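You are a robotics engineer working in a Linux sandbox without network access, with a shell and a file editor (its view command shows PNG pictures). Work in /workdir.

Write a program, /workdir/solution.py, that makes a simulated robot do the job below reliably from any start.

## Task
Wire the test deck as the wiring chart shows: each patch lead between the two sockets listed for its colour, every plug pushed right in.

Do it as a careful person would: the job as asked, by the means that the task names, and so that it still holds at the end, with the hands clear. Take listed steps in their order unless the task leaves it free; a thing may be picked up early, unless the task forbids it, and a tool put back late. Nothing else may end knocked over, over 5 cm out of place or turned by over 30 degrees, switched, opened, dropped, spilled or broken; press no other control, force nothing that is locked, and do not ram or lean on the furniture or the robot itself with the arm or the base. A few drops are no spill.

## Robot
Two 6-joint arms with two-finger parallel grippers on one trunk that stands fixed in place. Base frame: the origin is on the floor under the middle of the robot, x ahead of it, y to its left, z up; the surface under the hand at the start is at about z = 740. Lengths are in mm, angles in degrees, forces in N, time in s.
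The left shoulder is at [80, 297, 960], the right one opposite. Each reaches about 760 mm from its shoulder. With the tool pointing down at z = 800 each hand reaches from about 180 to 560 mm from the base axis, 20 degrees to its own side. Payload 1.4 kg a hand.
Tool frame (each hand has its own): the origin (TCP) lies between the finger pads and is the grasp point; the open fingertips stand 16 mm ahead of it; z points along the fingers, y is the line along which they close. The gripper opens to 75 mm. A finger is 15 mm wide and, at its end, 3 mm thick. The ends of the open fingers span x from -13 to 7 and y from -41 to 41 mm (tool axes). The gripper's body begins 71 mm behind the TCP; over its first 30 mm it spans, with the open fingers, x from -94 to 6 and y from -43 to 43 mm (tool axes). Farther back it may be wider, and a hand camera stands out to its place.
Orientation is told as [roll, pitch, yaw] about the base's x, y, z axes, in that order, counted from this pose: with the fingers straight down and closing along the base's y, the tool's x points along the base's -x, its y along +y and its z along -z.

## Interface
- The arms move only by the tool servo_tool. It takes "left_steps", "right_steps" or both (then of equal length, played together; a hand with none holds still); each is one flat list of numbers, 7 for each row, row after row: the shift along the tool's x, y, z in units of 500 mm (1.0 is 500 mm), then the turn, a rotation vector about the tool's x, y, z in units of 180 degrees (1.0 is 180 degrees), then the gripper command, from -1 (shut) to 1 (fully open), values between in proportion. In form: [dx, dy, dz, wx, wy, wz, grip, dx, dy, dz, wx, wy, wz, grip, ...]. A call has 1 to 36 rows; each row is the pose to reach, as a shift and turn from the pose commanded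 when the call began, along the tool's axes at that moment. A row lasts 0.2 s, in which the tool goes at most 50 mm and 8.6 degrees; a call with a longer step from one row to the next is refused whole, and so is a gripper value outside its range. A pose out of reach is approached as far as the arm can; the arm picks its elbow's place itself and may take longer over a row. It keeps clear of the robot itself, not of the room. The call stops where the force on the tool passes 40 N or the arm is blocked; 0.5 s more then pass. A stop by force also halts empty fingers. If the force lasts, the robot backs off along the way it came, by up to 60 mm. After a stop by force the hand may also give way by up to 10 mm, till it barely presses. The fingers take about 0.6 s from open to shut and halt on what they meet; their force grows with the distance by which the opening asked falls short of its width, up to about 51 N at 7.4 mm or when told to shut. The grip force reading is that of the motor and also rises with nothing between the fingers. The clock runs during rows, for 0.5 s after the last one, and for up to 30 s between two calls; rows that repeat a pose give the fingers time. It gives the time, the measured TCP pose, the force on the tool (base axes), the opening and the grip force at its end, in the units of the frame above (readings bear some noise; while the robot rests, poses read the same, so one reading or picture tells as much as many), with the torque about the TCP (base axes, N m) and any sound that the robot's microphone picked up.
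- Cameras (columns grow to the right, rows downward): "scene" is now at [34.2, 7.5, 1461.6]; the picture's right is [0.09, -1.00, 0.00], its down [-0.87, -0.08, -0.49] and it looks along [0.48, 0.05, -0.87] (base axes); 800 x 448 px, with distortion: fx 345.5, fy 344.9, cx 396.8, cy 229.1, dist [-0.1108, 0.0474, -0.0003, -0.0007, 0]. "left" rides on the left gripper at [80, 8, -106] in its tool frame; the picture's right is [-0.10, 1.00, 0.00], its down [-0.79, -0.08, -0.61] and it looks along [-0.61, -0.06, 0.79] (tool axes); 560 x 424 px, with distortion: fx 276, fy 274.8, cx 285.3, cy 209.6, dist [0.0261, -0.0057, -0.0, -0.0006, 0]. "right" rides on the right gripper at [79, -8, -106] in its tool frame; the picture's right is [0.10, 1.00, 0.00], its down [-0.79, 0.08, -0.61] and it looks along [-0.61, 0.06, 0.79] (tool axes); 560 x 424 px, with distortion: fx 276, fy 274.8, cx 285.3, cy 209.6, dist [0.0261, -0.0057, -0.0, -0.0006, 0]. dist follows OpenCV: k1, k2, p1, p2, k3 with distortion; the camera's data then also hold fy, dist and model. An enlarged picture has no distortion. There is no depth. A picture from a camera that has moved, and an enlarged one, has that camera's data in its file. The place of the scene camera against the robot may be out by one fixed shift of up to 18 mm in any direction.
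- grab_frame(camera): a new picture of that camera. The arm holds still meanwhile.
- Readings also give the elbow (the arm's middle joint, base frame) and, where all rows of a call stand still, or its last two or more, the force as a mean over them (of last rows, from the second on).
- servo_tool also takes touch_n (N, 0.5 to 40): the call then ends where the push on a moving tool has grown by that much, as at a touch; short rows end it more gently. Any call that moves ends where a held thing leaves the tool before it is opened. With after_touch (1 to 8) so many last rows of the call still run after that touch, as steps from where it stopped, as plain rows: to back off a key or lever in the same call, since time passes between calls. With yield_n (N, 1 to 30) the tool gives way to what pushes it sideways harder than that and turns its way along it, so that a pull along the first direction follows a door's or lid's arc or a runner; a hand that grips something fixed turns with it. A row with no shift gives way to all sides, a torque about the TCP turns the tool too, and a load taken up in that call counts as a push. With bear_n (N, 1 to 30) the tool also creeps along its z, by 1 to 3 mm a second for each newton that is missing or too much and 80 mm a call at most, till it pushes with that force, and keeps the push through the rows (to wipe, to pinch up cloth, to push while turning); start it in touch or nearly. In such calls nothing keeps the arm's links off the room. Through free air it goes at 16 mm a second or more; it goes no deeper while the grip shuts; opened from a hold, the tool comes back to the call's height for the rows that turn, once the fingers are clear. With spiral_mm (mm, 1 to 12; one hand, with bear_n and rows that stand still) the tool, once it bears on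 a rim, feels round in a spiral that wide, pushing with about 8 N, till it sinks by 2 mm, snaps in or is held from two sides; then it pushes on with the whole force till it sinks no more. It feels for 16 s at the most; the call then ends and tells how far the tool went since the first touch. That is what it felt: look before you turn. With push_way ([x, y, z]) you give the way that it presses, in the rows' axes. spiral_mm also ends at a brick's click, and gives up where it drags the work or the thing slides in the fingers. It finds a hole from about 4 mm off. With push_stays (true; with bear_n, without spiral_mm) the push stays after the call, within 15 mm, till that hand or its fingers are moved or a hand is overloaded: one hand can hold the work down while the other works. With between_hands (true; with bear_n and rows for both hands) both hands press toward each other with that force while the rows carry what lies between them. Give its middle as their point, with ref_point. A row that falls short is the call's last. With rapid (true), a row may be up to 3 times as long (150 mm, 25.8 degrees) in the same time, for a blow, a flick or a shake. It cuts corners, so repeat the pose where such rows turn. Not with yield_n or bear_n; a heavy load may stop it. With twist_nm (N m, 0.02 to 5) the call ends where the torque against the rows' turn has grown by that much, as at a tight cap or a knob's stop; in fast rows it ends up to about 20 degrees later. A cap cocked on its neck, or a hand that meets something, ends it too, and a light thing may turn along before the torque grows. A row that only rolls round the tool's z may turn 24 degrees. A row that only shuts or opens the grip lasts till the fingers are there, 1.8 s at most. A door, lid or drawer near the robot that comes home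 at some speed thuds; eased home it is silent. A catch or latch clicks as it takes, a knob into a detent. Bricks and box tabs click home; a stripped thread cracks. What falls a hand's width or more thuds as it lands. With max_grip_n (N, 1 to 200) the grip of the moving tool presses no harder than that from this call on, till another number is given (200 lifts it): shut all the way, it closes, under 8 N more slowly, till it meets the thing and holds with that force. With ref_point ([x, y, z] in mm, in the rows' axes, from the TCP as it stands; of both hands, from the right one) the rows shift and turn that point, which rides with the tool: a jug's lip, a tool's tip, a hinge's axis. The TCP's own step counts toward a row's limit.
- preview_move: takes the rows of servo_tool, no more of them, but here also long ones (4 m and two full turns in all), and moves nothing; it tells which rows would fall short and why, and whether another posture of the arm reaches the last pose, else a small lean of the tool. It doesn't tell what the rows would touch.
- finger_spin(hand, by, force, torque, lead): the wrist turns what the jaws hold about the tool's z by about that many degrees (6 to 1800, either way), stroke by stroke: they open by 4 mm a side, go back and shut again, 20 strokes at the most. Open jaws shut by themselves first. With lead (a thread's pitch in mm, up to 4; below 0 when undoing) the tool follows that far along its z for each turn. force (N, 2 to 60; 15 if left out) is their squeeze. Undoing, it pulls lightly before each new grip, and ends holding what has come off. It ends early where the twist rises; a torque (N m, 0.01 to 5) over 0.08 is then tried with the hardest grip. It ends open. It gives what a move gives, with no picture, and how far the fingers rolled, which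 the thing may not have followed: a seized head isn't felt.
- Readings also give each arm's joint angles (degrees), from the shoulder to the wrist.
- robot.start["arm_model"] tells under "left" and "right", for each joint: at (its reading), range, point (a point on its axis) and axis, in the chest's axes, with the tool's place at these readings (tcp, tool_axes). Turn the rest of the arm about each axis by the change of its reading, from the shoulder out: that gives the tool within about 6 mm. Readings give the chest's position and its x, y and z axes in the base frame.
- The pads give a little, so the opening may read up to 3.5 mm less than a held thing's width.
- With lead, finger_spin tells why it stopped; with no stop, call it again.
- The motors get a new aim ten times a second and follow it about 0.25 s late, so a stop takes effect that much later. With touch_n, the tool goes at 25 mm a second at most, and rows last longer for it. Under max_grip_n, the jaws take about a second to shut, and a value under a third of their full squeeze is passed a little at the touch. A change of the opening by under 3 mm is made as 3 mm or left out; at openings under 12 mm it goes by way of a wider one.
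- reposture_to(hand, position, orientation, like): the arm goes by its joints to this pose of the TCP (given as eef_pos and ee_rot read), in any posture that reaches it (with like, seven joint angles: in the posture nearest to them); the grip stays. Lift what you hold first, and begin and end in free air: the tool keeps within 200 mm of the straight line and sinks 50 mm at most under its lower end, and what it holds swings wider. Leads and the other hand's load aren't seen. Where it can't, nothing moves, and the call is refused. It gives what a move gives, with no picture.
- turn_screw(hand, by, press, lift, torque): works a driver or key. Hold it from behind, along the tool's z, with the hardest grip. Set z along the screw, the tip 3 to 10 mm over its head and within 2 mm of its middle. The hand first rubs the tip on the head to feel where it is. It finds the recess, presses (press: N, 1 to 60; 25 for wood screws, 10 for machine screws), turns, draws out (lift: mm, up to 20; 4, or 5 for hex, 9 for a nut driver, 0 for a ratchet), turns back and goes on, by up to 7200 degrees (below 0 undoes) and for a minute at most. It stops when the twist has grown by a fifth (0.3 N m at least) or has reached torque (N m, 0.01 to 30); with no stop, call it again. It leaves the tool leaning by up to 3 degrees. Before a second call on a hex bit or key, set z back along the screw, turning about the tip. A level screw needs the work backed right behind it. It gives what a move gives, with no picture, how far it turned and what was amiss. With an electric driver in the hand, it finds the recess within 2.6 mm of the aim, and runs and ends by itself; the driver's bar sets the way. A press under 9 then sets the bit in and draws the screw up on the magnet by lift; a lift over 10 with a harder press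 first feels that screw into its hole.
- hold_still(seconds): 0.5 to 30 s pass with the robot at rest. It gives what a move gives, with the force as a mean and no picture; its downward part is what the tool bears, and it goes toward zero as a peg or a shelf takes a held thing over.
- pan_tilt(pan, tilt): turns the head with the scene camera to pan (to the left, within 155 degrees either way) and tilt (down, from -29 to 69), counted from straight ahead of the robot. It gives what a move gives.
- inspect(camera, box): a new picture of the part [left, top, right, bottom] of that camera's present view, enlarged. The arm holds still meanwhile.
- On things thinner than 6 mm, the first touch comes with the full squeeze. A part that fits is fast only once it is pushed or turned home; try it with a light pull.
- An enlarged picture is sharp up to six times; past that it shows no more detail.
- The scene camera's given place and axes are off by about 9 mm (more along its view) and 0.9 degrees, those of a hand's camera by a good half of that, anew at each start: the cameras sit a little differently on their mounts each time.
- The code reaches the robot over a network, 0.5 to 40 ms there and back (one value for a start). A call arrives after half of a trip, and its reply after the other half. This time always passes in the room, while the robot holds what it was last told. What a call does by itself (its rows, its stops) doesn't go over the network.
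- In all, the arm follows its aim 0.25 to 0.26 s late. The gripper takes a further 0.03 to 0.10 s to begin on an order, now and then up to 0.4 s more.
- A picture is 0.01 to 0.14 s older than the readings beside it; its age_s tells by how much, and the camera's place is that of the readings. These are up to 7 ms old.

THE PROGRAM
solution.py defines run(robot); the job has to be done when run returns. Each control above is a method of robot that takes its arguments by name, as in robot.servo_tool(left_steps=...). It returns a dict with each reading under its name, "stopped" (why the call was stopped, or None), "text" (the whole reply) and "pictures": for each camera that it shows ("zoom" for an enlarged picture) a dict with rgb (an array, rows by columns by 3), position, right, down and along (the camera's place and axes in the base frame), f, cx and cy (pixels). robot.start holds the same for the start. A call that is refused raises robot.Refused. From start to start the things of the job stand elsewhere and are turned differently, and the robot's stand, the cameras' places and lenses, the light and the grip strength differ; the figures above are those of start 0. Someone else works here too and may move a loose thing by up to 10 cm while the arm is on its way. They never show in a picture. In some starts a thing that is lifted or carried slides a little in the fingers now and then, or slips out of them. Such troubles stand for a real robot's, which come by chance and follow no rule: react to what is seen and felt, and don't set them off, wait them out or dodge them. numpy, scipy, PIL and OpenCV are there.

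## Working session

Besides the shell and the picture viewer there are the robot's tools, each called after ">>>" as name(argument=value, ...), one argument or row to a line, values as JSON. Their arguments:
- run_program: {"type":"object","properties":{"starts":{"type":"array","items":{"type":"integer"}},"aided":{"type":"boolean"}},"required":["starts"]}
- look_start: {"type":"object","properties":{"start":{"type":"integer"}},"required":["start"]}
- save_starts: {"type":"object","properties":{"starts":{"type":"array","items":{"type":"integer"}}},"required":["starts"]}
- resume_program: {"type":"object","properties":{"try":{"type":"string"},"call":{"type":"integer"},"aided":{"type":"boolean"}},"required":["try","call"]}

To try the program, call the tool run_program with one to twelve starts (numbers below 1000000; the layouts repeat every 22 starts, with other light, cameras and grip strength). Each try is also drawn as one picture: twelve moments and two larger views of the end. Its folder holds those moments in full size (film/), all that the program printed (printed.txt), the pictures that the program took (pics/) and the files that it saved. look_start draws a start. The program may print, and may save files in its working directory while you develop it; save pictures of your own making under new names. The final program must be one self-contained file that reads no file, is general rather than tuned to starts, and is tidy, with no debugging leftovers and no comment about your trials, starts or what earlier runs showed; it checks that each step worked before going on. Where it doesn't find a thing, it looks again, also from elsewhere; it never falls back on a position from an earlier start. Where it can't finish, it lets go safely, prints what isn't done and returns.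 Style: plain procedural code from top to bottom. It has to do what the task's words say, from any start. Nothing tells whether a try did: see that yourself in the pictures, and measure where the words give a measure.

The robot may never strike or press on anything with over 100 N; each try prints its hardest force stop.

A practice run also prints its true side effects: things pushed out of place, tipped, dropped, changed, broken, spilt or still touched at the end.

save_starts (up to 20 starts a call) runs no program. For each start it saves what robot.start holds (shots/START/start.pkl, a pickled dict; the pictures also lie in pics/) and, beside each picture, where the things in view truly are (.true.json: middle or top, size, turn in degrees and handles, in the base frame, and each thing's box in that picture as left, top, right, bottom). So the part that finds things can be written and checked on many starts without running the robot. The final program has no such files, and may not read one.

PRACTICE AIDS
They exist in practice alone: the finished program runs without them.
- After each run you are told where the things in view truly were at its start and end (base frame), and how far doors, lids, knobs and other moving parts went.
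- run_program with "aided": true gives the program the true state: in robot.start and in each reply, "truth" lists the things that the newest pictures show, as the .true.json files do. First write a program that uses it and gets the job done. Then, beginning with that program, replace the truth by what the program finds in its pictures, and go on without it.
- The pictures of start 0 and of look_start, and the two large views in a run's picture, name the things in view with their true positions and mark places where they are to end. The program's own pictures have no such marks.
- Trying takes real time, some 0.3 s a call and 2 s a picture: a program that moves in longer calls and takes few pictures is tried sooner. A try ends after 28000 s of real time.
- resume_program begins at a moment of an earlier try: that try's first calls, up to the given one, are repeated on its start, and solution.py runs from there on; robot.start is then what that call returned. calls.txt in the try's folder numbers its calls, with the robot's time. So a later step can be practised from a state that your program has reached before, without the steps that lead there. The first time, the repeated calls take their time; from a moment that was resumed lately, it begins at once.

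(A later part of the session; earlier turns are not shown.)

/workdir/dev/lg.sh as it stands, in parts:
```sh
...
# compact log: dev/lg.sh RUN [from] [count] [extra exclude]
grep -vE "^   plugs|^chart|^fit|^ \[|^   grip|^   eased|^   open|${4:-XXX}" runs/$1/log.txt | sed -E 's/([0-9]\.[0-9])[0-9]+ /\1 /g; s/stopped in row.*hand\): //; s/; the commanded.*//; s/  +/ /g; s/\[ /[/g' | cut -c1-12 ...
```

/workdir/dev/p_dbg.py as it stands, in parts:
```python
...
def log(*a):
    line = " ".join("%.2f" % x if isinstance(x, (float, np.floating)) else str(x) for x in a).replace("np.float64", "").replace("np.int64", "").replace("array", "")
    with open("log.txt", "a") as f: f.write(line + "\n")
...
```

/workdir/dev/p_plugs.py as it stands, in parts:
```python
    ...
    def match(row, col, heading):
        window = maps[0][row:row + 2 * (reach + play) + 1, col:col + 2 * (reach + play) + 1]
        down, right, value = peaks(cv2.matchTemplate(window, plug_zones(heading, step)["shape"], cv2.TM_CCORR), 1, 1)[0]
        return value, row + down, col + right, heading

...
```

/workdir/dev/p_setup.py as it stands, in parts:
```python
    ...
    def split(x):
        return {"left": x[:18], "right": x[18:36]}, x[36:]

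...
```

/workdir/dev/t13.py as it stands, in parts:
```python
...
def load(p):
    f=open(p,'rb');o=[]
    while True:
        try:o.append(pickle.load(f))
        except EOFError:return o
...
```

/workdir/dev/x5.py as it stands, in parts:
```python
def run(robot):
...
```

>>> run_program(
  starts=[30,31,32,33],
  aided=true,
)

```text
start 30: the program ran to its end; ended at 2916 s after 1954 calls; force stops 2, the hardest at 42 N; side effects: none; picture: runs/021_start30/film.png
truly, at the start (base frame, mm): blue patch lead middle [502.0, 398.0, 743.0]; blue banana plug middle [411.0, 359.0, 746.0], turned -52.0 degrees; blue banana plug middle [443.0, 318.0, 746.0], turned -52.0 degrees; red patch lead middle [364.0, 190.0, 743.0]; red banana plug middle [269.0, 220.0, 746.0], turned -93.0 degrees; red banana plug middle [267.0, 168.0, 746.0], turned -93.0 degrees; white patch lead middle [386.0, -325.0, 743.0]; white banana plug middle [302.0, -272.0, 746.0], turned -108.0 degrees; white banana plug middle [287.0, -322.0, 746.0], turned -107.0 degrees; yellow patch lead middle [467.0, -371.0, 744.0]; yellow banana plug middle [368.0, -371.0, 746.0], turned -72.0 degrees; yellow banana plug middle [381.0, -423.0, 746.0], turned -76.0 degrees; purple patch lead middle [621.0, 338.0, 743.0]; purple banana plug middle [522.0, 348.0, 746.0], turned -81.0 degrees; purple banana plug middle [530.0, 297.0, 746.0], turned -81.0 degrees; black patch lead middle [602.0, 195.0, 743.0]
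truly, at the end (base frame, mm): blue patch lead middle [421.0, -409.0, 757.0]; blue banana plug middle [373.0, -424.0, 746.0], turned 157.0 degrees; blue banana plug middle [371.0, -457.0, 746.0], turned 73.0 degrees; red patch lead middle [379.0, 43.0, 784.0]; red banana plug middle [268.0, 55.0, 746.0], turned -130.0 degrees; red banana plug middle [375.0, 31.0, 781.0], turned -123.0 degrees; white patch lead middle [340.0, 83.0, 776.0]; white banana plug middle [375.0, 75.0, 781.0], turned 152.0 degrees; white banana plug middle [279.0, 74.0, 748.0], turned -21.0 degrees; yellow patch lead middle [321.0, -119.0, 760.0]; yellow banana plug middle [274.0, -168.0, 748.0], turned 146.0 degrees; yellow banana plug middle [333.0, -78.0, 746.0], turned -180.0 degrees; purple patch lead middle [392.0, -11.0, 786.0]; purple banana plug middle [475.0, -13.0, 781.0], turned 66.0 degrees; purple banana plug middle [301.0, -52.0, 746.0], turned -158.0 degrees; black patch lead middle [292.0, -66.0, 747.0]
[ WARN:0@185.874] global loadsave.cpp:1063 imwrite_ Unsupported depth image for selected encoder is fallbacked to CV_8U.

start 31: the program ran to its end; ended at 2636 s after 1771 calls; force stops 1, the hardest at 40 N; side effects: none; picture: runs/021_start31/film.png
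truly, at the start (base frame, mm): blue patch lead middle [510.0, 301.0, 743.0]; blue banana plug middle [418.0, 338.0, 746.0], turned -97.0 degrees; blue banana plug middle [412.0, 287.0, 746.0], turned -97.0 degrees; red patch lead middle [457.0, 205.0, 743.0]; red banana plug middle [364.0, 241.0, 746.0], turned -96.0 degrees; red banana plug middle [359.0, 189.0, 746.0], turned -96.0 degrees; white patch lead middle [383.0, -248.0, 743.0]; white banana plug middle [290.0, -205.0, 746.0], turned -83.0 degrees; white banana plug middle [295.0, -256.0, 746.0], turned -84.0 degrees; yellow patch lead middle [519.0, -378.0, 743.0]; yellow banana plug middle [421.0, -394.0, 746.0], turned -66.0 degrees; yellow banana plug middle [442.0, -442.0, 746.0], turned -66.0 degrees; purple patch lead middle [624.0, 324.0, 743.0]; purple banana plug middle [550.0, 390.0, 746.0], turned -117.0 degrees; purple banana plug middle [526.0, 344.0, 746.0], turned -117.0 degrees; black patch lead middle [666.0, 218.0, 743.0]
truly, at the end (base frame, mm): blue patch lead middle [448.0, -216.0, 790.0]; blue banana plug middle [475.0, -189.0, 781.0], turned -51.0 degrees; blue banana plug middle [375.0, -189.0, 781.0], turned -175.0 degrees; red patch lead middle [362.0, -13.0, 778.0]; red banana plug middle [375.0, 31.0, 781.0], turned -102.0 degrees; red banana plug middle [327.0, 79.0, 746.0], turned 179.0 degrees; white patch lead middle [448.0, 31.0, 798.0]; white banana plug middle [475.0, 31.0, 781.0], turned 61.0 degrees; white banana plug middle [375.0, 75.0, 781.0], turned 61.0 degrees; yellow patch lead middle [465.0, -76.0, 806.0]; yellow banana plug middle [375.0, -101.0, 782.0], turned 83.0 degrees; yellow banana plug middle [475.0, -57.0, 781.0], turned 101.0 degrees; purple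 patch lead middle [507.0, -74.0, 843.0]; purple banana plug middle [475.0, -145.0, 781.0], turned 4.0 degrees; purple banana plug middle [475.0, -13.0, 781.0], turned -101.0 degrees; black patch lead middle [456.0, 94.0, 800.0]
[ WARN:0@282.650] global loadsave.cpp:1063 imwrite_ Unsupported depth image for selected encoder is fallbacked to CV_8U.

start 32: the program ran to its end; ended at 1786 s after 1178 calls; force stops 3, the hardest at 46 N; side effects: pc white lead b on the floor; picture: runs/021_start32/film.png
truly, at the start (base frame, mm): blue patch lead middle [472.0, 453.0, 743.0]; blue banana plug middle [380.0, 491.0, 746.0], turned -97.0 degrees; blue banana plug middle [374.0, 439.0, 746.0], turned -97.0 degrees; red patch lead middle [463.0, 337.0, 743.0]; red banana plug middle [364.0, 342.0, 746.0], turned -70.0 degrees; red banana plug middle [382.0, 294.0, 746.0], turned -70.0 degrees; white patch lead middle [408.0, -247.0, 743.0]; white banana plug middle [342.0, -177.0, 746.0], turned -128.0 degrees; white banana plug middle [310.0, -218.0, 746.0], turned -128.0 degrees; yellow patch lead middle [520.0, -294.0, 743.0]; yellow banana plug middle [421.0, -298.0, 746.0], turned -73.0 degrees; yellow banana plug middle [436.0, -347.0, 746.0], turned -73.0 degrees; purple patch lead middle [718.0, 395.0, 743.0]; purple banana plug middle [629.0, 440.0, 746.0], turned -102.0 degrees; black patch lead middle [620.0, 312.0, 743.0]; black banana plug middle [526.0, 346.0, 746.0], turned -95.0 degrees
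truly, at the end (base frame, mm): blue patch lead middle [431.0, -127.0, 818.0]; blue banana plug middle [445.0, -75.0, 781.0], turned 59.0 degrees; blue banana plug middle [375.0, -89.0, 782.0], turned -95.0 degrees; red patch lead middle [468.0, 170.0, 810.0]; red banana plug middle [375.0, 131.0, 781.0], turned -92.0 degrees; red banana plug middle [475.0, 175.0, 781.0], turned -92.0 degrees; yellow patch lead middle [294.0, -15.0, 767.0]; yellow banana plug middle [205.0, -6.0, 652.0], turned 26.0 degrees; yellow banana plug middle [375.0, -1.0, 781.0], turned -80.0 degrees; purple patch lead middle [524.0, 16.0, 826.0]; purple banana plug middle [475.0, -45.0, 782.0], turned 95.0 degrees; purple banana plug middle [475.0, 87.0, 781.0], turned 141.0 degrees; black patch lead middle [619.0, 312.0, 743.0]; black banana plug middle [525.0, 346.0, 746.0], turned -96.0 degrees; black banana plug middle [522.0, 294.0, 746.0], turned -95.0 degrees; orange patch lead middle [605.0, -195.0, 743.0]
[ WARN:0@116.154] global loadsave.cpp:1063 imwrite_ Unsupported depth image for selected encoder is fallbacked to CV_8U.

start 33: the program ran to its end; ended at 2521 s after 1775 calls; force stops 1, the hardest at 40 N; side effects: pc purple lead a on the floor; pc purple lead b on the floor; picture: runs/021_start33/film.png
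truly, at the start (base frame, mm): blue patch lead middle [450.0, 506.0, 743.0]; blue banana plug middle [358.0, 544.0, 746.0], turned -97.0 degrees; blue banana plug middle [351.0, 493.0, 746.0], turned -97.0 degrees; red patch lead middle [381.0, 381.0, 743.0]; red banana plug middle [282.0, 365.0, 746.0], turned -66.0 degrees; red banana plug middle [304.0, 318.0, 746.0], turned -66.0 degrees; white patch lead middle [416.0, -173.0, 743.0]; white banana plug middle [331.0, -127.0, 746.0], turned -108.0 degrees; white banana plug middle [315.0, -176.0, 746.0], turned -108.0 degrees; yellow patch lead middle [520.0, -215.0, 743.0]; yellow banana plug middle [420.0, -217.0, 746.0], turned -74.0 degrees; yellow banana plug middle [435.0, -267.0, 746.0], turned -74.0 degrees; purple patch lead middle [630.0, 468.0, 743.0]; purple banana plug middle [538.0, 508.0, 746.0], turned -98.0 degrees; purple banana plug middle [531.0, 456.0, 746.0], turned -98.0 degrees; black patch lead middle [673.0, 394.0, 743.0]
truly, at the end (base frame, mm): blue patch lead middle [288.0, 33.0, 767.0]; blue banana plug middle [300.0, 80.0, 746.0], turned 84.0 degrees; blue banana plug middle [304.0, 36.0, 746.0], turned 82.0 degrees; red patch lead middle [449.0, 166.0, 803.0]; red banana plug middle [475.0, 225.0, 781.0], turned 130.0 degrees; red banana plug middle [375.0, 181.0, 782.0], turned -107.0 degrees; white patch lead middle [459.0, 194.0, 801.0]; white banana plug middle [375.0, 225.0, 784.0], turned -87.0 degrees; white banana plug middle [475.0, 181.0, 781.0], turned -19.0 degrees; yellow patch lead middle [461.0, 87.0, 807.0]; yellow banana plug middle [475.0, 93.0, 781.0], turned 94.0 degrees; yellow banana plug middle [375.0, 49.0, 781.0], turned -67.0 degrees; purple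 patch lead middle [266.0, 298.0, 7.0]; purple banana plug middle [172.0, 303.0, 7.0], turned -108.0 degrees; purple banana plug middle [199.0, 296.0, 6.0], turned -119.0 degrees; black patch lead middle [344.0, 217.0, 769.0]
[ WARN:0@156.768] global loadsave.cpp:1063 imwrite_ Unsupported depth image for selected encoder is fallbacked to CV_8U.
```

```bash
cd /workdir; for s in 30 31 32 33; do echo == $s; grep -E "^[a-z]+ [0-9]+ t=|SETB|^END|^calls" runs/021_start$s/log.txt | sed -E 's/ +/ /g; s/False/F/g; s/True/T/g; s/cost //' | cut -c1-90 | head -42; done
```

```text
== 30
calls 55 77.02 deck [426.5 -16.3 772. ] -1.26
purple 4 t=68 #55 left 12 F T 4.80 [110.3 331.8] 190
SETBACK purple #96 its plug couldn't be turned upright
purple 4 t=144 #104 left 0 F T 18.00 [-111.8 -1. ] 88
SETBACK purple #134 the plug in the hand couldn't be made out
SETBACK purple #138 the left hand was held up
purple 4 t=199 #143 left 0 F T 0.22 [-63.2 295.1] 246
purple 4 t=316 #216 UNPLUG
purple 7 t=405 #259 right 0 F T 0.01 [-126.3 -22.4] 282
SETBACK purple #287 a move was stopped
purple 4 t=449 #293 UNPLUG
blue 16 t=522 #336 left 0 F F 40.00 [ 22.7 355.9] 218
blue 16 t=553 #354 right -12 F T 10.13 [-109.6 -56. ] 322
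blue 8 t=705 #449 left 12 T F 100.72 [-113.6 -101.1] 226
blue 16 t=728 #465 UNPLUG
blue 16 t=801 #510 UNPLUG
blue 16 t=887 #554 UNPLUG
blue 16 t=994 #613 UNPLUG
black 9 t=1064 #655 left 12 F T 5.07 [ 92.6 270.4] 170
SETBACK black #698 its plug couldn't be turned upright
SETBACK black #718 no plug of it was found where a hand can take it
SETBACK black #734 no plug of it was found where a hand can take it
SETBACK black #750 no plug of it was found where a hand can take it
SETBACK black #766 no plug of it was found where a hand can take it
SETBACK black #782 no plug of it was found where a hand can take it
SETBACK black #798 no plug of it was found where a hand can take it
red 11 t=1194 #802 left 0 F T 0.00 [-153. 203.] 176
red 2 t=1308 #870 left 12 F T 11.80 [-139. 102.4] 130
SETBACK red #913 its plug couldn't be turned upright
red 2 t=1374 #921 left 12 F T 15.08 [-129.4 71.6] 136
SETBACK red #938 the plug in the hand couldn't be made out
SETBACK red #942 a move was stopped
red 2 t=1416 #958 left 0 F T 3.86 [-60.8 331.1] 58
SETBACK red #992 a move was stopped
SETBACK red #996 the left hand was held up
red 11 t=1477 #1012 UNPLUG
green 15 t=1543 #1050 right 24 F F 49.60 [ 179.6 -413.9] 164
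green 15 t=1577 #1070 right 0 F T 0.00 [-159.4 -111.1] 258
green 15 t=1675 #1144 UNPLUG
SETBACK green #1158 something is in the left hand's way
green 15 t=1716 #1164 right 0 F T 0.05 [ -59.6 -284. ] 98
SETBACK green #1166 its plug wasn't where it had been seen
== 31
calls 55 77.88 deck [435. -11.8 772. ] 0.01
purple 4 t=69 #55 left 0 F T 17.47 [105.1 376.8] 154
purple 7 t=187 #126 right 12 F T 6.85 [-132. -117.] 214
blue 16 t=255 #178 left 0 F F 40.31 [ -8.9 320.8] 174
blue 16 t=284 #194 right 12 F T 11.18 [-137.9 63. ] 138
blue 16 t=366 #256 UNPLUG
blue 16 t=425 #293 UNPLUG
blue 8 t=488 #332 right 0 F T 3.86 [-154. -155.] 178
black 9 t=556 #387 left 12 F T 6.65 [167.1 309.8] 158
SETBACK black #418 the plug in the hand couldn't be made out
black 9 t=612 #423 left 0 F T 14.80 [-74.9 288. ] 240
black 9 t=775 #533 UNPLUG
black 9 t=845 #582 UNPLUG
black 9 t=957 #650 UNPLUG
black 1 t=1089 #721 left 0 F T 0.23 [-134.9 143. ] 54
red 11 t=1159 #776 left 0 F T 0.06 [-56.9 274.8] 176
red 11 t=1232 #830 UNPLUG
red 11 t=1368 #901 UNPLUG
red 11 t=1431 #939 UNPLUG
red 11 t=1496 #979 UNPLUG
red 11 t=1558 #1017 UNPLUG
red 11 t=1621 #1055 UNPLUG
green 15 t=1684 #1092 right 12 F T 6.48 [ 120.9 -405.2] 200
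SETBACK green #1128 the plug in the hand couldn't be made out
green 15 t=1746 #1134 right 0 F T 3.17 [ -84. -221.] 112
SETBACK green #1176 its plug couldn't be turned upright
green 15 t=1818 #1184 right 12 F T 6.93 [-124. -117.] 232
green 6 t=1894 #1240 right 12 F T 5.18 [-122. -107.] 252
white 10 t=1965 #1286 right 0 F F 41.88 [-124. -221.2] 188
white 10 t=1993 #1303 left 12 F T 6.27 [-132.9 64. ] 144
SETBACK white #1343 its plug couldn't be turned upright
white 10 t=2064 #1351 left 0 F T 0.61 [-158.9 138. ] 88
white 3 t=2141 #1406 left 0 F T 22.68 [-130.9 102. ] 204
SETBACK white #1412 something is in the left hand's way
white 3 t=2154 #1418 right 0 F T 36.71 [-130.9 102. ] 204
SETBACK white #1428 the fingers didn't close on its plug
white 3 t=2173 #1434 left 0 F T 38.94 [-132.9 105. ] 178
yellow 14 t=2260 #1488 right 0 F T 0.69 [ 0.9 -357.2] 206
SETBACK yellow #1528 its plug couldn't be turned upright
yellow 14 t=2327 #1536 right 0 F T 0.38 [-150.9 -9. ] 118
yellow 5 t=2402 #1592 right 0 F T 13.94 [-137. -108.] 200
orange 12 t=2466 #1640 right 12 F T 8.17 [ 157.9 -297.2] 156
== 32
calls 55 75.19 deck [425. 102.8 772. ] 0.67
purple 4 t=68 #55 left 24 F F 54.62 [196.8 323. ] 170
purple 4 t=102 #72 left 0 F T 0.00 [-117.2 -8.6] 22
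purple 7 t=223 #147 left 12 F T 28.69 [-109.8 -60.7] 184
blue 16 t=325 #212 left 0 F T 1.84 [-46.6 372.8] 174
blue 8 t=410 #272 right 12 F T 8.84 [-118.2 -179.6] 174
SETBACK blue #364 its plug didn't go home in socket 8
blue 8 t=577 #373 right 0 F T 24.95 [ -58.5 -203.3] 166
SETBACK blue #375 its plug wasn't where it had been seen
blue 8 t=586 #381 right -12 F T 42.90 [ -58.5 -203.3] 166
SETBACK blue #383 its plug wasn't where it had been seen
blue 8 t=595 #389 right 12 F T 61.35 [ -58.5 -203.3] 166
SETBACK blue #391 its plug wasn't where it had been seen
blue 8 t=604 #397 right 0 F T 84.90 [ -58.5 -203.3] 166
SETBACK blue #399 its plug wasn't where it had been seen
blue 8 t=614 #405 left 12 F F 89.79 [ -58.5 -203.3] 166
SETBACK blue #412 something is in the left hand's way
black 9 t=625 #414 left 0 F T 4.96 [106.3 280. ] 178
SETBACK black #415 a move was stopped
SETBACK black #418 the left hand was held up
SETBACK black #424 the right hand was held up
SETBACK black #430 the left hand was held up
SETBACK black #436 the left hand was held up
SETBACK black #442 the left hand was held up
SETBACK black #448 the left hand was held up
red 11 t=675 #452 left 0 F T 0.00 [-55.7 278.9] 202
red 2 t=759 #514 left 12 F T 10.46 [-119.9 105.4] 170
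SETBACK red #528 the plug in the hand couldn't be made out
red 2 t=798 #537 left 12 F T 6.44 [-133.4 65.5] 134
green 15 t=875 #596 right 24 F F 49.60 [ 169.4 -388.8] 150
green 15 t=909 #616 right 0 F T 0.02 [-125.8 -144.6] 288
green 15 t=986 #669 UNPLUG
green 15 t=1053 #708 UNPLUG
green 15 t=1121 #748 UNPLUG
green 15 t=1185 #784 UNPLUG
green 15 t=1251 #823 UNPLUG
white 10 t=1351 #874 right 0 F F 40.00 [ -77.9 -245.9] 142
white 10 t=1382 #893 right 0 F F 40.16 [-144.9 -152.3] 274
white 10 t=1410 #909 left 0 F T 1.80 [-149.9 16.7] 48
SETBACK white #951 the right hand was held up
white 10 t=1486 #959 left 0 F T 6.32 [-150.2 81.7] 138
SETBACK white #967 the fingers didn't close on its plug
== 33
calls 55 77.63 deck [412. 109.1 772. ] 0.01
purple 4 t=67 #55 left 12 F T 8.73 [117.1 391.9] 172
SETBACK purple #84 the plug in the hand couldn't be made out
SETBACK purple #100 no plug of it was found where a hand can take it
SETBACK purple #116 no plug of it was found where a hand can take it
SETBACK purple #132 no plug of it was found where a hand can take it
SETBACK purple #148 no plug of it was found where a hand can take it
SETBACK purple #164 no plug of it was found where a hand can take it
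SETBACK purple #180 no plug of it was found where a hand can take it
blue 16 t=180 #184 left 0 F T 2.86 [-69.9 377. ] 174
blue 8 t=259 #240 right 0 F T 0.00 [-125. -246.] 206
SETBACK blue #337 its plug didn't go home in socket 8
blue 16 t=412 #346 UNPLUG
blue 8 t=545 #414 left 0 F T 1.76 [-153.9 -80. ] 108
SETBACK blue #501 its plug didn't go home in socket 8
blue 16 t=711 #520 UNPLUG
blue 8 t=778 #562 left 0 T F 72.96 [-111.9 -118. ] 256
SETBACK blue #564 its plug wasn't where it had been seen
blue 16 t=796 #581 UNPLUG
black 9 t=864 #623 left 12 F T 5.14 [155.1 295.9] 188
SETBACK black #651 a move was stopped
SETBACK black #657 no plug of it was found where a hand can take it
SETBACK black #662 no plug of it was found where a hand can take it
SETBACK black #667 no plug of it was found where a hand can take it
SETBACK black #672 no plug of it was found where a hand can take it
SETBACK black #677 no plug of it was found where a hand can take it
SETBACK black #682 no plug of it was found where a hand can take it
red 11 t=936 #686 left 0 F T 0.01 [-116.9 205. ] 204
red 2 t=1007 #740 left 12 F T 18.64 [-114.9 117. ] 180
SETBACK red #758 the plug in the hand couldn't be made out
SETBACK red #764 a move was stopped
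red 2 t=1047 #769 left 0 F T 0.75 [-94.9 256. ] 192
SETBACK red #811 its plug couldn't be turned upright
red 2 t=1112 #819 left 0 F T 11.28 [-137.9 65. ] 106
green 15 t=1180 #873 right 0 F T 0.66 [ 100.9 -401.1] 174
green 15 t=1311 #968 UNPLUG
SETBACK green #989 its plug couldn't be turned upright
green 15 t=1367 #998 left 0 F T 5.13 [-166.9 70. ] 68
green 15 t=1449 #1064 UNPLUG
green 15 t=1513 #1104 UNPLUG
green 15 t=1584 #1154 UNPLUG
green 15 t=1656 #1206 UNPLUG
```

```bash
cd /workdir; grep END runs/021_start3*/log.txt; ls -l --time-style=full-iso runs/021_start30/film.png | cut -c30-70; ls runs/021_start31 | grep -E "^f_|^o_" | tr '\n' ' '; cat dev/mont.py
```

```text
runs/021_start30/log.txt:END calls 1954 4851.42 missing [1, 2, 3, 5, 7, 8, 9, 14]
runs/021_start31/log.txt:END calls 1771 4248.91 missing [2]
runs/021_start32/log.txt:END calls 1178 2899.94 missing [1, 3, 5, 6, 8, 9, 10, 12, 13]
runs/021_start33/log.txt:END calls 1775 4324.26 missing [1, 4, 6, 7, 8, 9, 13]
746 1970-01-01 00:00:00.000000000 +0000 r
f_0126_purple.jpg f_0194_blue.jpg f_0256_blue.jpg f_0293_blue.jpg f_0332_blue.jpg f_0423_black.jpg f_0522_black.jpg f_0571_black.jpg f_0639_black.jpg f_0721_black.jpg f_0830_red.jpg f_0901_red.jpg f_0939_red.jpg f_0979_red.jpg f_1017_red.jpg f_1055_red.jpg f_1134_green.jpg f_1184_green.jpg f_1240_green.jpg f_1303_white.jpg f_1351_white.jpg f_1406_white.jpg f_1418_white.jpg f_1434_white.jpg f_1536_yellow.jpg f_1592_yellow.jpg f_1652_orange.jpg f_1723_orange.jpg o_0_purple.jpg o_1_blue.jpg o_2_black.jpg o_3_red.jpg o_4_green.jpg o_5_white.jpg o_6_yellow.jpg o_7_orange.jpg import sys,cv2,numpy as np
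d=sys.argv[1]; cols=int(sys.argv[2]); w=int(sys.argv[3]); ims=[]
for n in sys.argv[4:]:
    im=cv2.imread(f'{d}/{n}.png' if not n.endswith('.png') and not n.endswith('.jpg') else (n if n.startswith('/') else f'{d}/{n}'))
    if im is None: print('missing',n); continue
    im=cv2.resize(im,(w,int(im.shape[0]*w/im.shape[1])),interpolation=cv2.INTER_AREA)
    cv2.putText(im,n.split('/')[-1],(4,14),0,.5,(0,255,255),1); ims.append(im)
rows=[]
for i in range(0,len(ims),cols):
    r=ims[i:i+cols]; H=max(x.shape[0] for x in r)
    r=[np.pad(x,((0,H-x.shape[0]),(0,0),(0,0))) for x in r]+[np.zeros((H,w,3),np.uint8)]*(cols-len(r))
    rows.append(np.hstack(r))
cv2.imwrite('/workdir/dev/v.png',np.vstack(rows))
```

```bash
cd /workdir; python3 dev/mont.py runs/021_start31 3 620 f_0126_purple.jpg f_0256_blue.jpg f_0293_blue.jpg f_0522_black.jpg f_0571_black.jpg f_0639_black.jpg f_0830_red.jpg f_0901_red.jpg f_0939_red.jpg f_1240_green.jpg f_1406_white.jpg f_1723_orange.jpg && echo ok
```

```text
ok
```

View /workdir/dev/v.png

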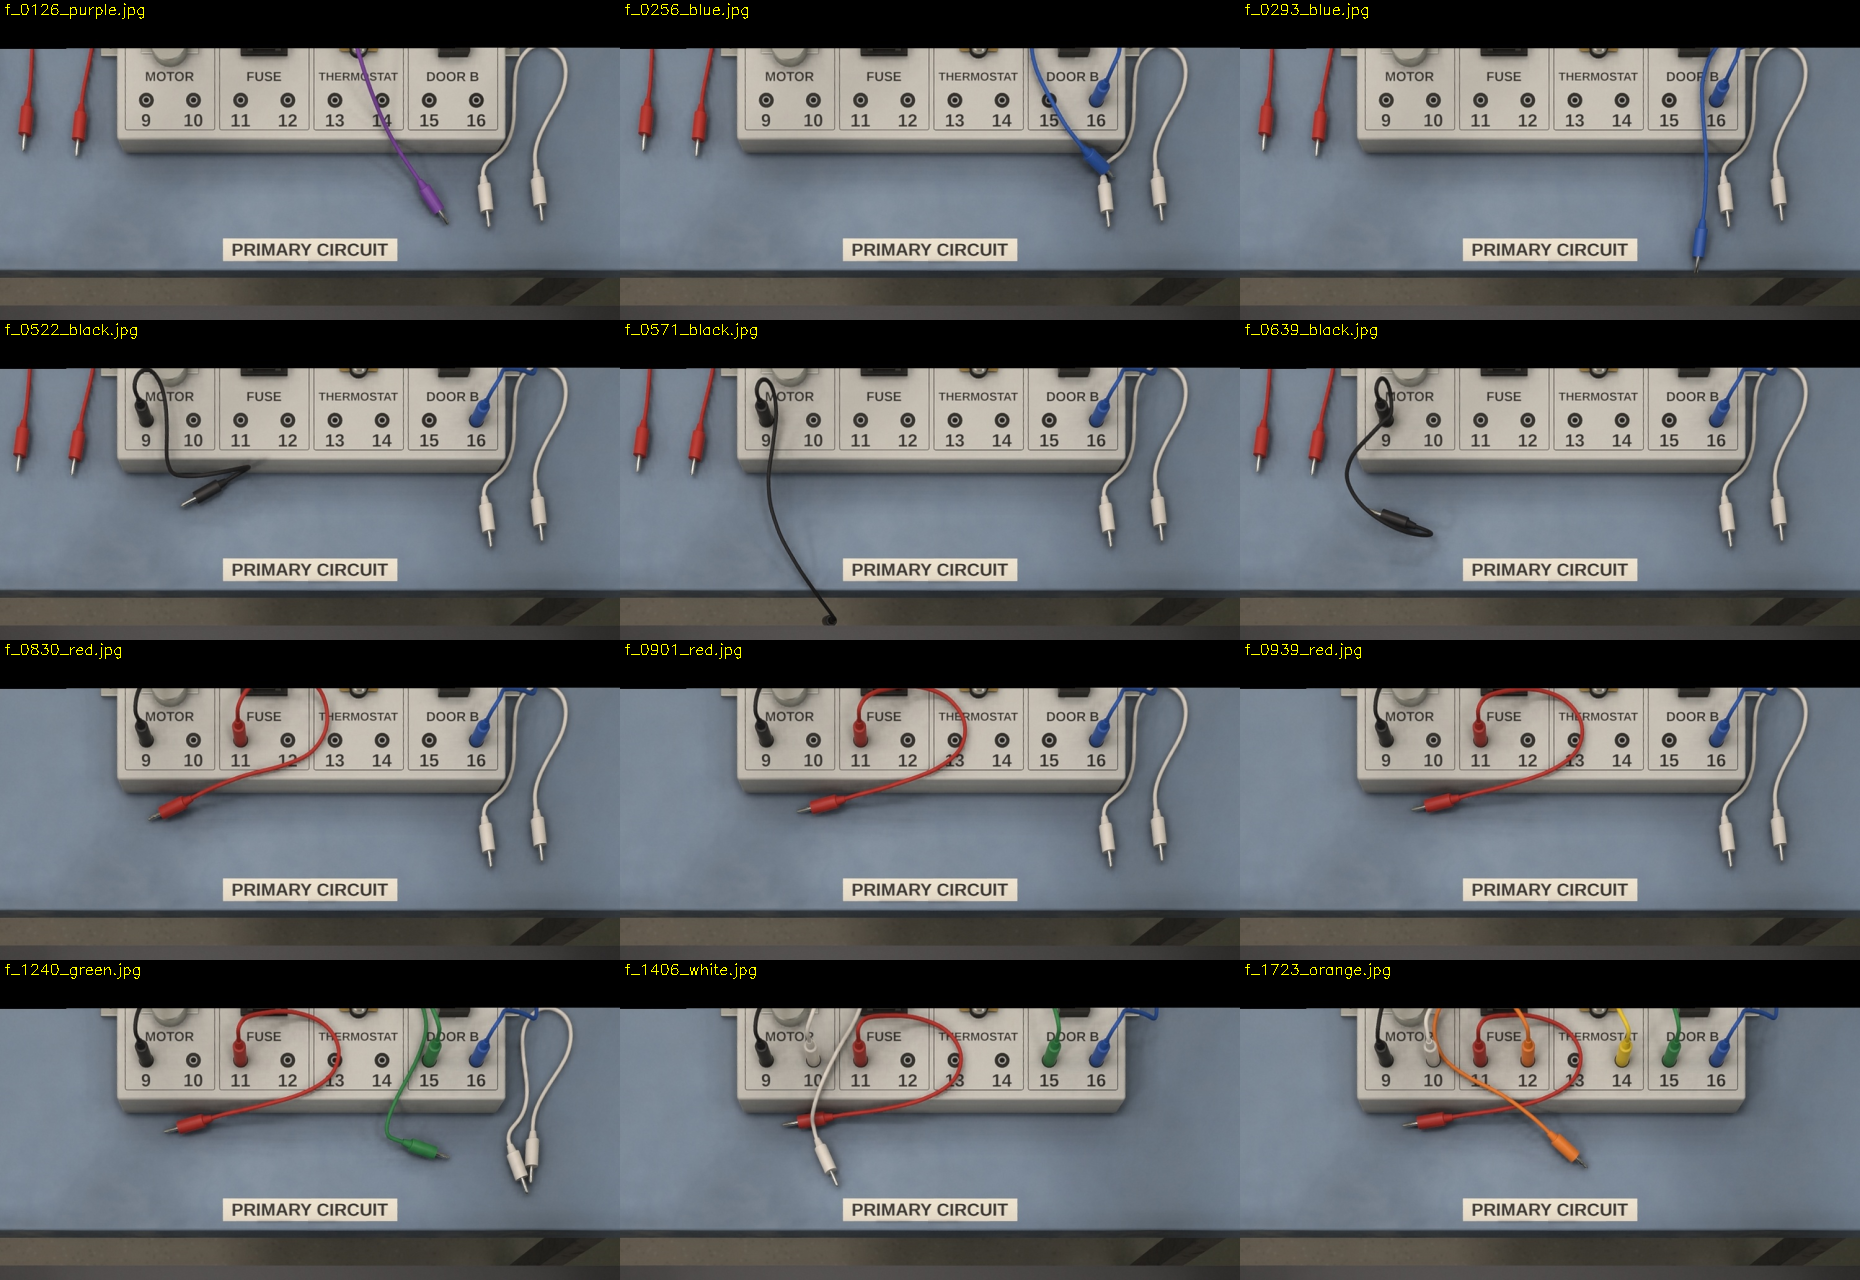

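```bash
cd /workdir; python3 dev/mont.py runs 2 800 021_start31/o_7_orange.jpg 021_start33/o_7_orange.jpg 021_start32/o_7_orange.jpg 021_start30/o_7_orange.jpg && echo ok; python3 - <<'EOF'
import json,glob
for s in range(22):
    f=glob.glob(f'/workdir/shots/{s}/pics/*scene*.true.json')
    if not f: continue
    t=json.load(open(f[0])); t=t if isinstance(t,list) else t.get('things',t)
    print(s,[ (x['name'][:12],x.get('centre') or x.get('top')) for x in t if 'deck' in x['name']],end='; ')
EOF
grep -h "^calls 55" runs/0[12]*/log.txt | awk '{print $5,$6,$7}' | sort -u | tr '\n' ' '
```

```text
ok
0 []; 1 []; 2 []; 3 []; 4 []; 5 []; 6 []; 7 []; 8 []; 9 []; 10 []; 11 []; 12 []; 13 []; 14 []; 15 []; 16 []; 17 []; 18 []; 19 []; 20 []; 21 [];    [ 410.1 -103.4 [412. 109.1 772. [418.9 1.8 772. [418.9 1.9 772. [425. 102.8 772. [426.5 -16.3 772. [431.9 61.5 772. [435. -11.8 772. [441.7 -89.4 772. 
```

View /workdir/dev/v.png

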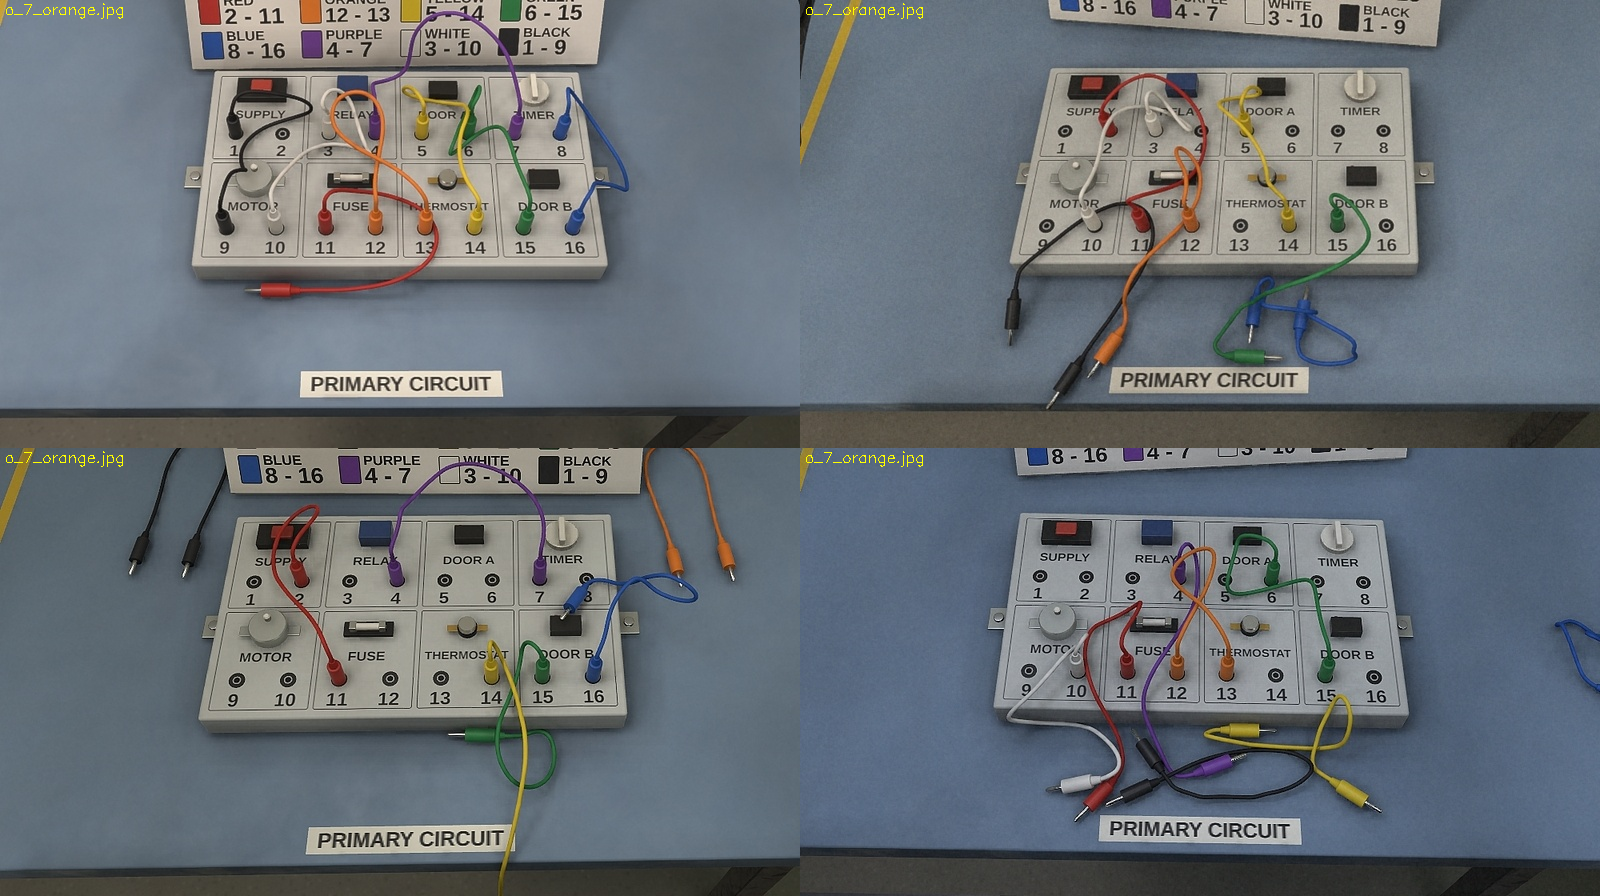

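```bash
cd /workdir; cat > dev/pv.py <<'EOF'
import sys,re,glob
# one line per pivot: slant sequence (quality), outcome
for d in sys.argv[1:]:
    print('==',d)
    cur=None
    for l in open(f'runs/{d}/log.txt'):
        if re.match(r'[a-z]+ \d+ t=',l):
            if cur and '|' in cur and (bad or 'ALL' in sys.argv[0]): print(cur)
            w=l.split(); cur=f'{w[0]} {w[1]} {w[3]} {w[4]} {w[5] if len(w)>5 else ""}:'; bad=False
        elif l.startswith('   grip'): cur+=' g'+l.split()[1]
        elif l.startswith('   side'):
            n=[float(x) for x in re.findall(r'-?\d+\.?\d*',l)]
            cur+=f' |{"#%d "%n[0] if "|" not in cur else ""}{n[1]:.0f},{n[2]:.0f},{n[3]:.0f} q{n[4]*100:.0f}'
        elif l.startswith('SETBACK') and cur and not bad:
            cur+=' '+l.strip()[8:50]; bad='go home' not in l
    if cur and '|' in cur and bad: print(cur)
EOF
python3 dev/pv.py 021_start30 021_start31 021_start32 021_start33
```

```text
== 021_start30
purple 4 #55 left 12: g10.50 |#69 1,4,102 q44 |1,4,99 q44 |1,4,99 q44 |-0,5,85 q45 |2,4,50 q43 |3,7,49 q45 |1,4,53 q35 |2,6,52 q33 |3,6,48 q32 |3,6,49 q31 |3,6,51 q30 |1,5,51 q46 purple #96 its plug couldn't be turned upr
purple 4 #104 left 0: g10.80 |#118 2,0,89 q45 |2,1,92 q43 |2,1,91 q44 |2,0,64 q43 |2,-1,62 q41 |2,-1,58 q41 |-0,-0,54 q43 |2,5,-3 q26 purple #134 the plug in the hand couldn't 
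purple 7 #259 right 0: g10.80 |#271 2,3,88 q46 |2,2,87 q43 |2,3,91 q43 |2,2,69 q45 |2,2,65 q43 |2,1,58 q43 |-2,2,50 q46 purple #287 a move was stopped
black 9 #655 left 12: g10.50 |#671 -0,-1,101 q42 |-0,-0,101 q42 |-1,-0,101 q43 |-1,-0,91 q41 |1,-1,68 q40 |1,-2,64 q38 |1,-1,41 q36 |1,-2,41 q35 |1,-3,44 q31 |2,-3,44 q30 |2,-3,44 q30 |0,-1,40 q41 black #698 its plug couldn't be turned upr
red 2 #870 left 12: g10.80 |#884 -1,-1,112 q47 |-0,-1,115 q42 |-1,-1,116 q43 |-1,-1,109 q46 |-1,-0,85 q49 |-1,2,57 q44 |-1,2,56 q42 |-0,2,54 q33 |-0,2,54 q31 |-0,2,55 q31 |-1,2,58 q30 |-1,1,61 q48 red #913 its plug couldn't be turned uprig
red 2 #921 left 12: g10.80 |#933 7,4,82 q35 |-1,-6,83 q29 red #938 the plug in the hand couldn't be 
red 2 #958 left 0: g10.50 |#972 1,-2,89 q47 |2,-3,86 q39 |2,-3,86 q39 |1,-3,84 q39 |-0,-3,77 q45 |0,-3,73 q47 |-0,-3,61 q44 |-3,-1,52 q42 |-4,-0,45 q41 red #992 a move was stopped
green 15 #1144 UNPLUG : |#1156 -1,-1,17 q41 green #1158 something is in the left hand'
green 6 #1238 right 0: g11.10 |#1250 3,10,100 q48 |3,10,95 q43 |4,9,76 q43 |3,8,53 q46 |3,8,39 q44 |6,8,32 q44 |4,8,36 q39 |4,8,35 q35 |4,8,35 q34 |4,8,35 q34 |4,7,39 q34 |3,6,40 q48 green #1278 its plug couldn't be turned up
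white 3 #1410 left 0: g10.50 |#1421 -1,-7,90 q28 white #1421 the plug in the hand couldn't 
yellow 14 #1508 right 0: g10.50 |#1524 2,3,89 q48 |2,3,86 q44 |1,3,79 q45 |1,3,57 q45 |1,3,52 q44 |3,5,30 q46 |0,3,33 q44 |2,4,31 q42 |2,4,31 q41 |2,4,32 q42 |2,4,34 q41 yellow #1549 the left hand was held up
yellow 14 #1651 right 12: g10.30 |#1664 -2,9,104 q35 |-0,-6,91 q35 |-0,-6,91 q33 |2,10,63 q33 |2,10,34 q30 |4,10,-11 q45 |4,10,-13 q53 yellow #1681 its plug couldn't be turned u
yellow 14 #1777 right 12: g10.50 |#1790 1,4,100 q48 |1,4,97 q45 |1,4,91 q45 |0,4,82 q45 |-0,5,61 q45 |-1,5,54 q44 |-3,4,42 q45 |-6,8,25 q44 |-7,8,24 q42 |-6,8,25 q42 |-6,8,27 q42 |-6,6,35 q51 yellow #1819 its plug couldn't be turned u
== 021_start31
black 9 #387 left 12: g10.90 |#402 1,2,102 q44 |1,2,102 q43 |1,2,102 q42 |-0,1,88 q43 |-0,1,80 q49 |2,1,50 q44 |2,1,51 q37 |4,-1,53 q29 black #418 the plug in the hand couldn't b
green 15 #1092 right 12: g10.90 |#1106 1,5,100 q48 |1,6,100 q45 |0,5,92 q45 |0,6,87 q45 |-0,6,78 q46 |1,6,48 q46 |3,8,46 q44 |1,-5,62 q31 |1,-5,66 q30 |1,-6,76 q33 |-3,-6,111 q27 green #1128 the plug in the hand couldn't 
green 15 #1134 right 0: g10.90 |#1148 3,5,94 q48 |3,5,94 q46 |3,5,90 q44 |2,4,72 q46 |1,4,58 q45 |1,4,34 q44 |4,6,31 q44 |3,5,34 q37 |3,5,35 q36 |2,4,34 q37 |3,5,34 q37 |1,4,32 q47 green #1176 its plug couldn't be turned up
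white 10 #1303 left 12: g10.50 |#1316 3,8,94 q51 |3,8,88 q48 |3,7,77 q47 |2,7,68 q48 |1,7,62 q48 |1,7,53 q45 |-4,8,34 q47 |-5,8,32 q33 |-4,9,35 q31 |-5,8,37 q31 |-4,7,40 q31 |-4,7,46 q53 white #1343 its plug couldn't be turned up
yellow 14 #1488 right 0: g10.90 |#1501 2,1,88 q50 |3,1,86 q45 |2,1,83 q44 |1,1,78 q44 |1,0,70 q48 |-0,2,39 q46 |0,2,30 q46 |2,3,32 q45 |-0,2,29 q45 |2,2,32 q44 |2,3,38 q45 |0,2,36 q52 yellow #1528 its plug couldn't be turned u
== 021_start32
red 2 #514 left 12: g10.50 |#528 6,4,85 q28 red #528 the plug in the hand couldn't be 
white 10 #909 left 0: g10.90 |#923 2,4,88 q45 |4,4,89 q44 |3,4,81 q45 |1,4,66 q45 |2,4,41 q40 |4,6,39 q42 |2,4,45 q36 |2,3,45 q31 |1,3,43 q31 |2,3,46 q32 |2,3,49 q34 white #951 the right hand was held up
white 10 #973 left 12: g10.90 |#986 -1,-7,86 q33 |-1,-6,78 q30 |2,10,69 q31 |-0,-7,74 q35 |4,-6,42 q31 |6,-7,25 q28 white #1001 the plug in the hand couldn't 
yellow 14 #1016 right 0: g10.50 |#1032 2,2,90 q49 |4,2,92 q43 |4,1,91 q42 |3,1,83 q45 |-0,1,59 q45 |1,1,62 q47 |-2,2,44 q45 |-1,6,21 q46 |-3,4,21 q52 yellow #1097 the left hand was held up
== 021_start33
purple 4 #55 left 12: g10.60 |#71 -4,3,102 q50 |-1,3,103 q45 |-1,4,98 q46 |-5,5,71 q46 |-7,9,46 q44 |-4,3,70 q29 purple #84 the plug in the hand couldn't b
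black 9 #623 left 12: g10.20 |#640 -4,3,103 q43 |-1,4,100 q42 |-3,4,89 q39 |-7,7,58 q48 black #651 a move was stopped
red 2 #740 left 12: g10.60 |#751 5,4,83 q31 |-0,-7,85 q29 red #758 the plug in the hand couldn't be 
red 2 #769 left 0: g10.60 |#781 2,3,89 q52 |3,2,88 q41 |2,2,84 q40 |1,2,77 q47 |1,2,68 q50 |-4,5,39 q46 |-4,3,42 q46 |-4,3,43 q40 |-4,3,46 q40 |-3,3,44 q39 |-4,2,43 q39 |-3,4,49 q52 red #811 its plug couldn't be turned uprig
green 15 #968 UNPLUG : |#980 -1,5,53 q33 |-3,5,15 q32 |4,2,34 q34 green #989 its plug couldn't be turned upr
orange 13 #1642 left 0: g10.60 |#1657 3,4,94 q48 |3,4,90 q47 |2,3,74 q48 |2,3,66 q48 |0,3,57 q48 |-0,2,50 q46 |-3,4,35 q44 orange #1675 a move was stopped
```

```bash
cd /workdir; python3 - <<'EOF'
import glob,subprocess
def pick(d,a,b,idx):
    fs=[f for f in sorted(glob.glob(f'runs/{d}/side_*.jpg')) if a<=int(f.split('side_')[1][:4])<=b]
    return [fs[i][5:] for i in idx]
fs=pick('021_start30',69,96,[0,3,4,5,7,-1])+pick('021_start31',1501,1528,[0,4,5,6,9,-1])+pick('021_start30',271,287,[0,2,3,4,5,-1])+pick('021_start30',933,938,[0,1])+pick('021_start32',528,528,[0])+pick('021_start32',986,987,[0])+pick('021_start30',1421,1421,[0])+pick('021_start33',71,84,[-1])
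subprocess.run(['python3','dev/mont.py','runs','6','320']+fs,check=True)
EOF
grep -A26 "^purple 4 t=68" runs/021_start30/log.txt | grep -E "edge|side" | cut -c1-100 | tail -16
```

```text
     edge [ 3.7 20.7] F 3.13 11.60 5.20
   side #79 [ 1.6  4.5 50. ] 0.43 [ 1.4  3.8 -1.5] 0.43
     edge [-1.5 28.9] F 2.75 11.60 5.40
   side #81 [ 2.8  6.7 49. ] 0.45 [-1.2  3.2 -0.5] 0.45
     edge [-21.2  29. ] F 1.22 11.60 5.10
   side #83 [ 1.   4.3 53. ] 0.35 [ 0.8  2.6 -5. ] 0.44
     edge [-29.2  16.1] F 2.98 11.60 5.10
   side #85 [ 2.   5.9 52. ] 0.33 [-1.4  2.4 -2.5] 0.42
     edge [-31.6  11.5] F 5.00 11.60 5.30
   side #87 [ 3.   5.5 48. ] 0.32 [-3.8  1.2 -3. ] 0.43
     edge [-31.3  14.5] F 5.76 11.60 5.60
   side #89 [ 3.2  5.7 49. ] 0.31 [-4.6  1.2 -4. ] 0.42
     edge [-32.3  13.7] F 3.17 11.60 6.00
   side #91 [ 2.8  5.7 51. ] 0.30 [-5.4  1.  -4.5] 0.42
     edge [-32.4  12.5] F 5.94 11.60 5.40
   side #95 [ 1.4  4.7 51. ] 0.46 [-1.2  0.8 -2. ] 0.46
```

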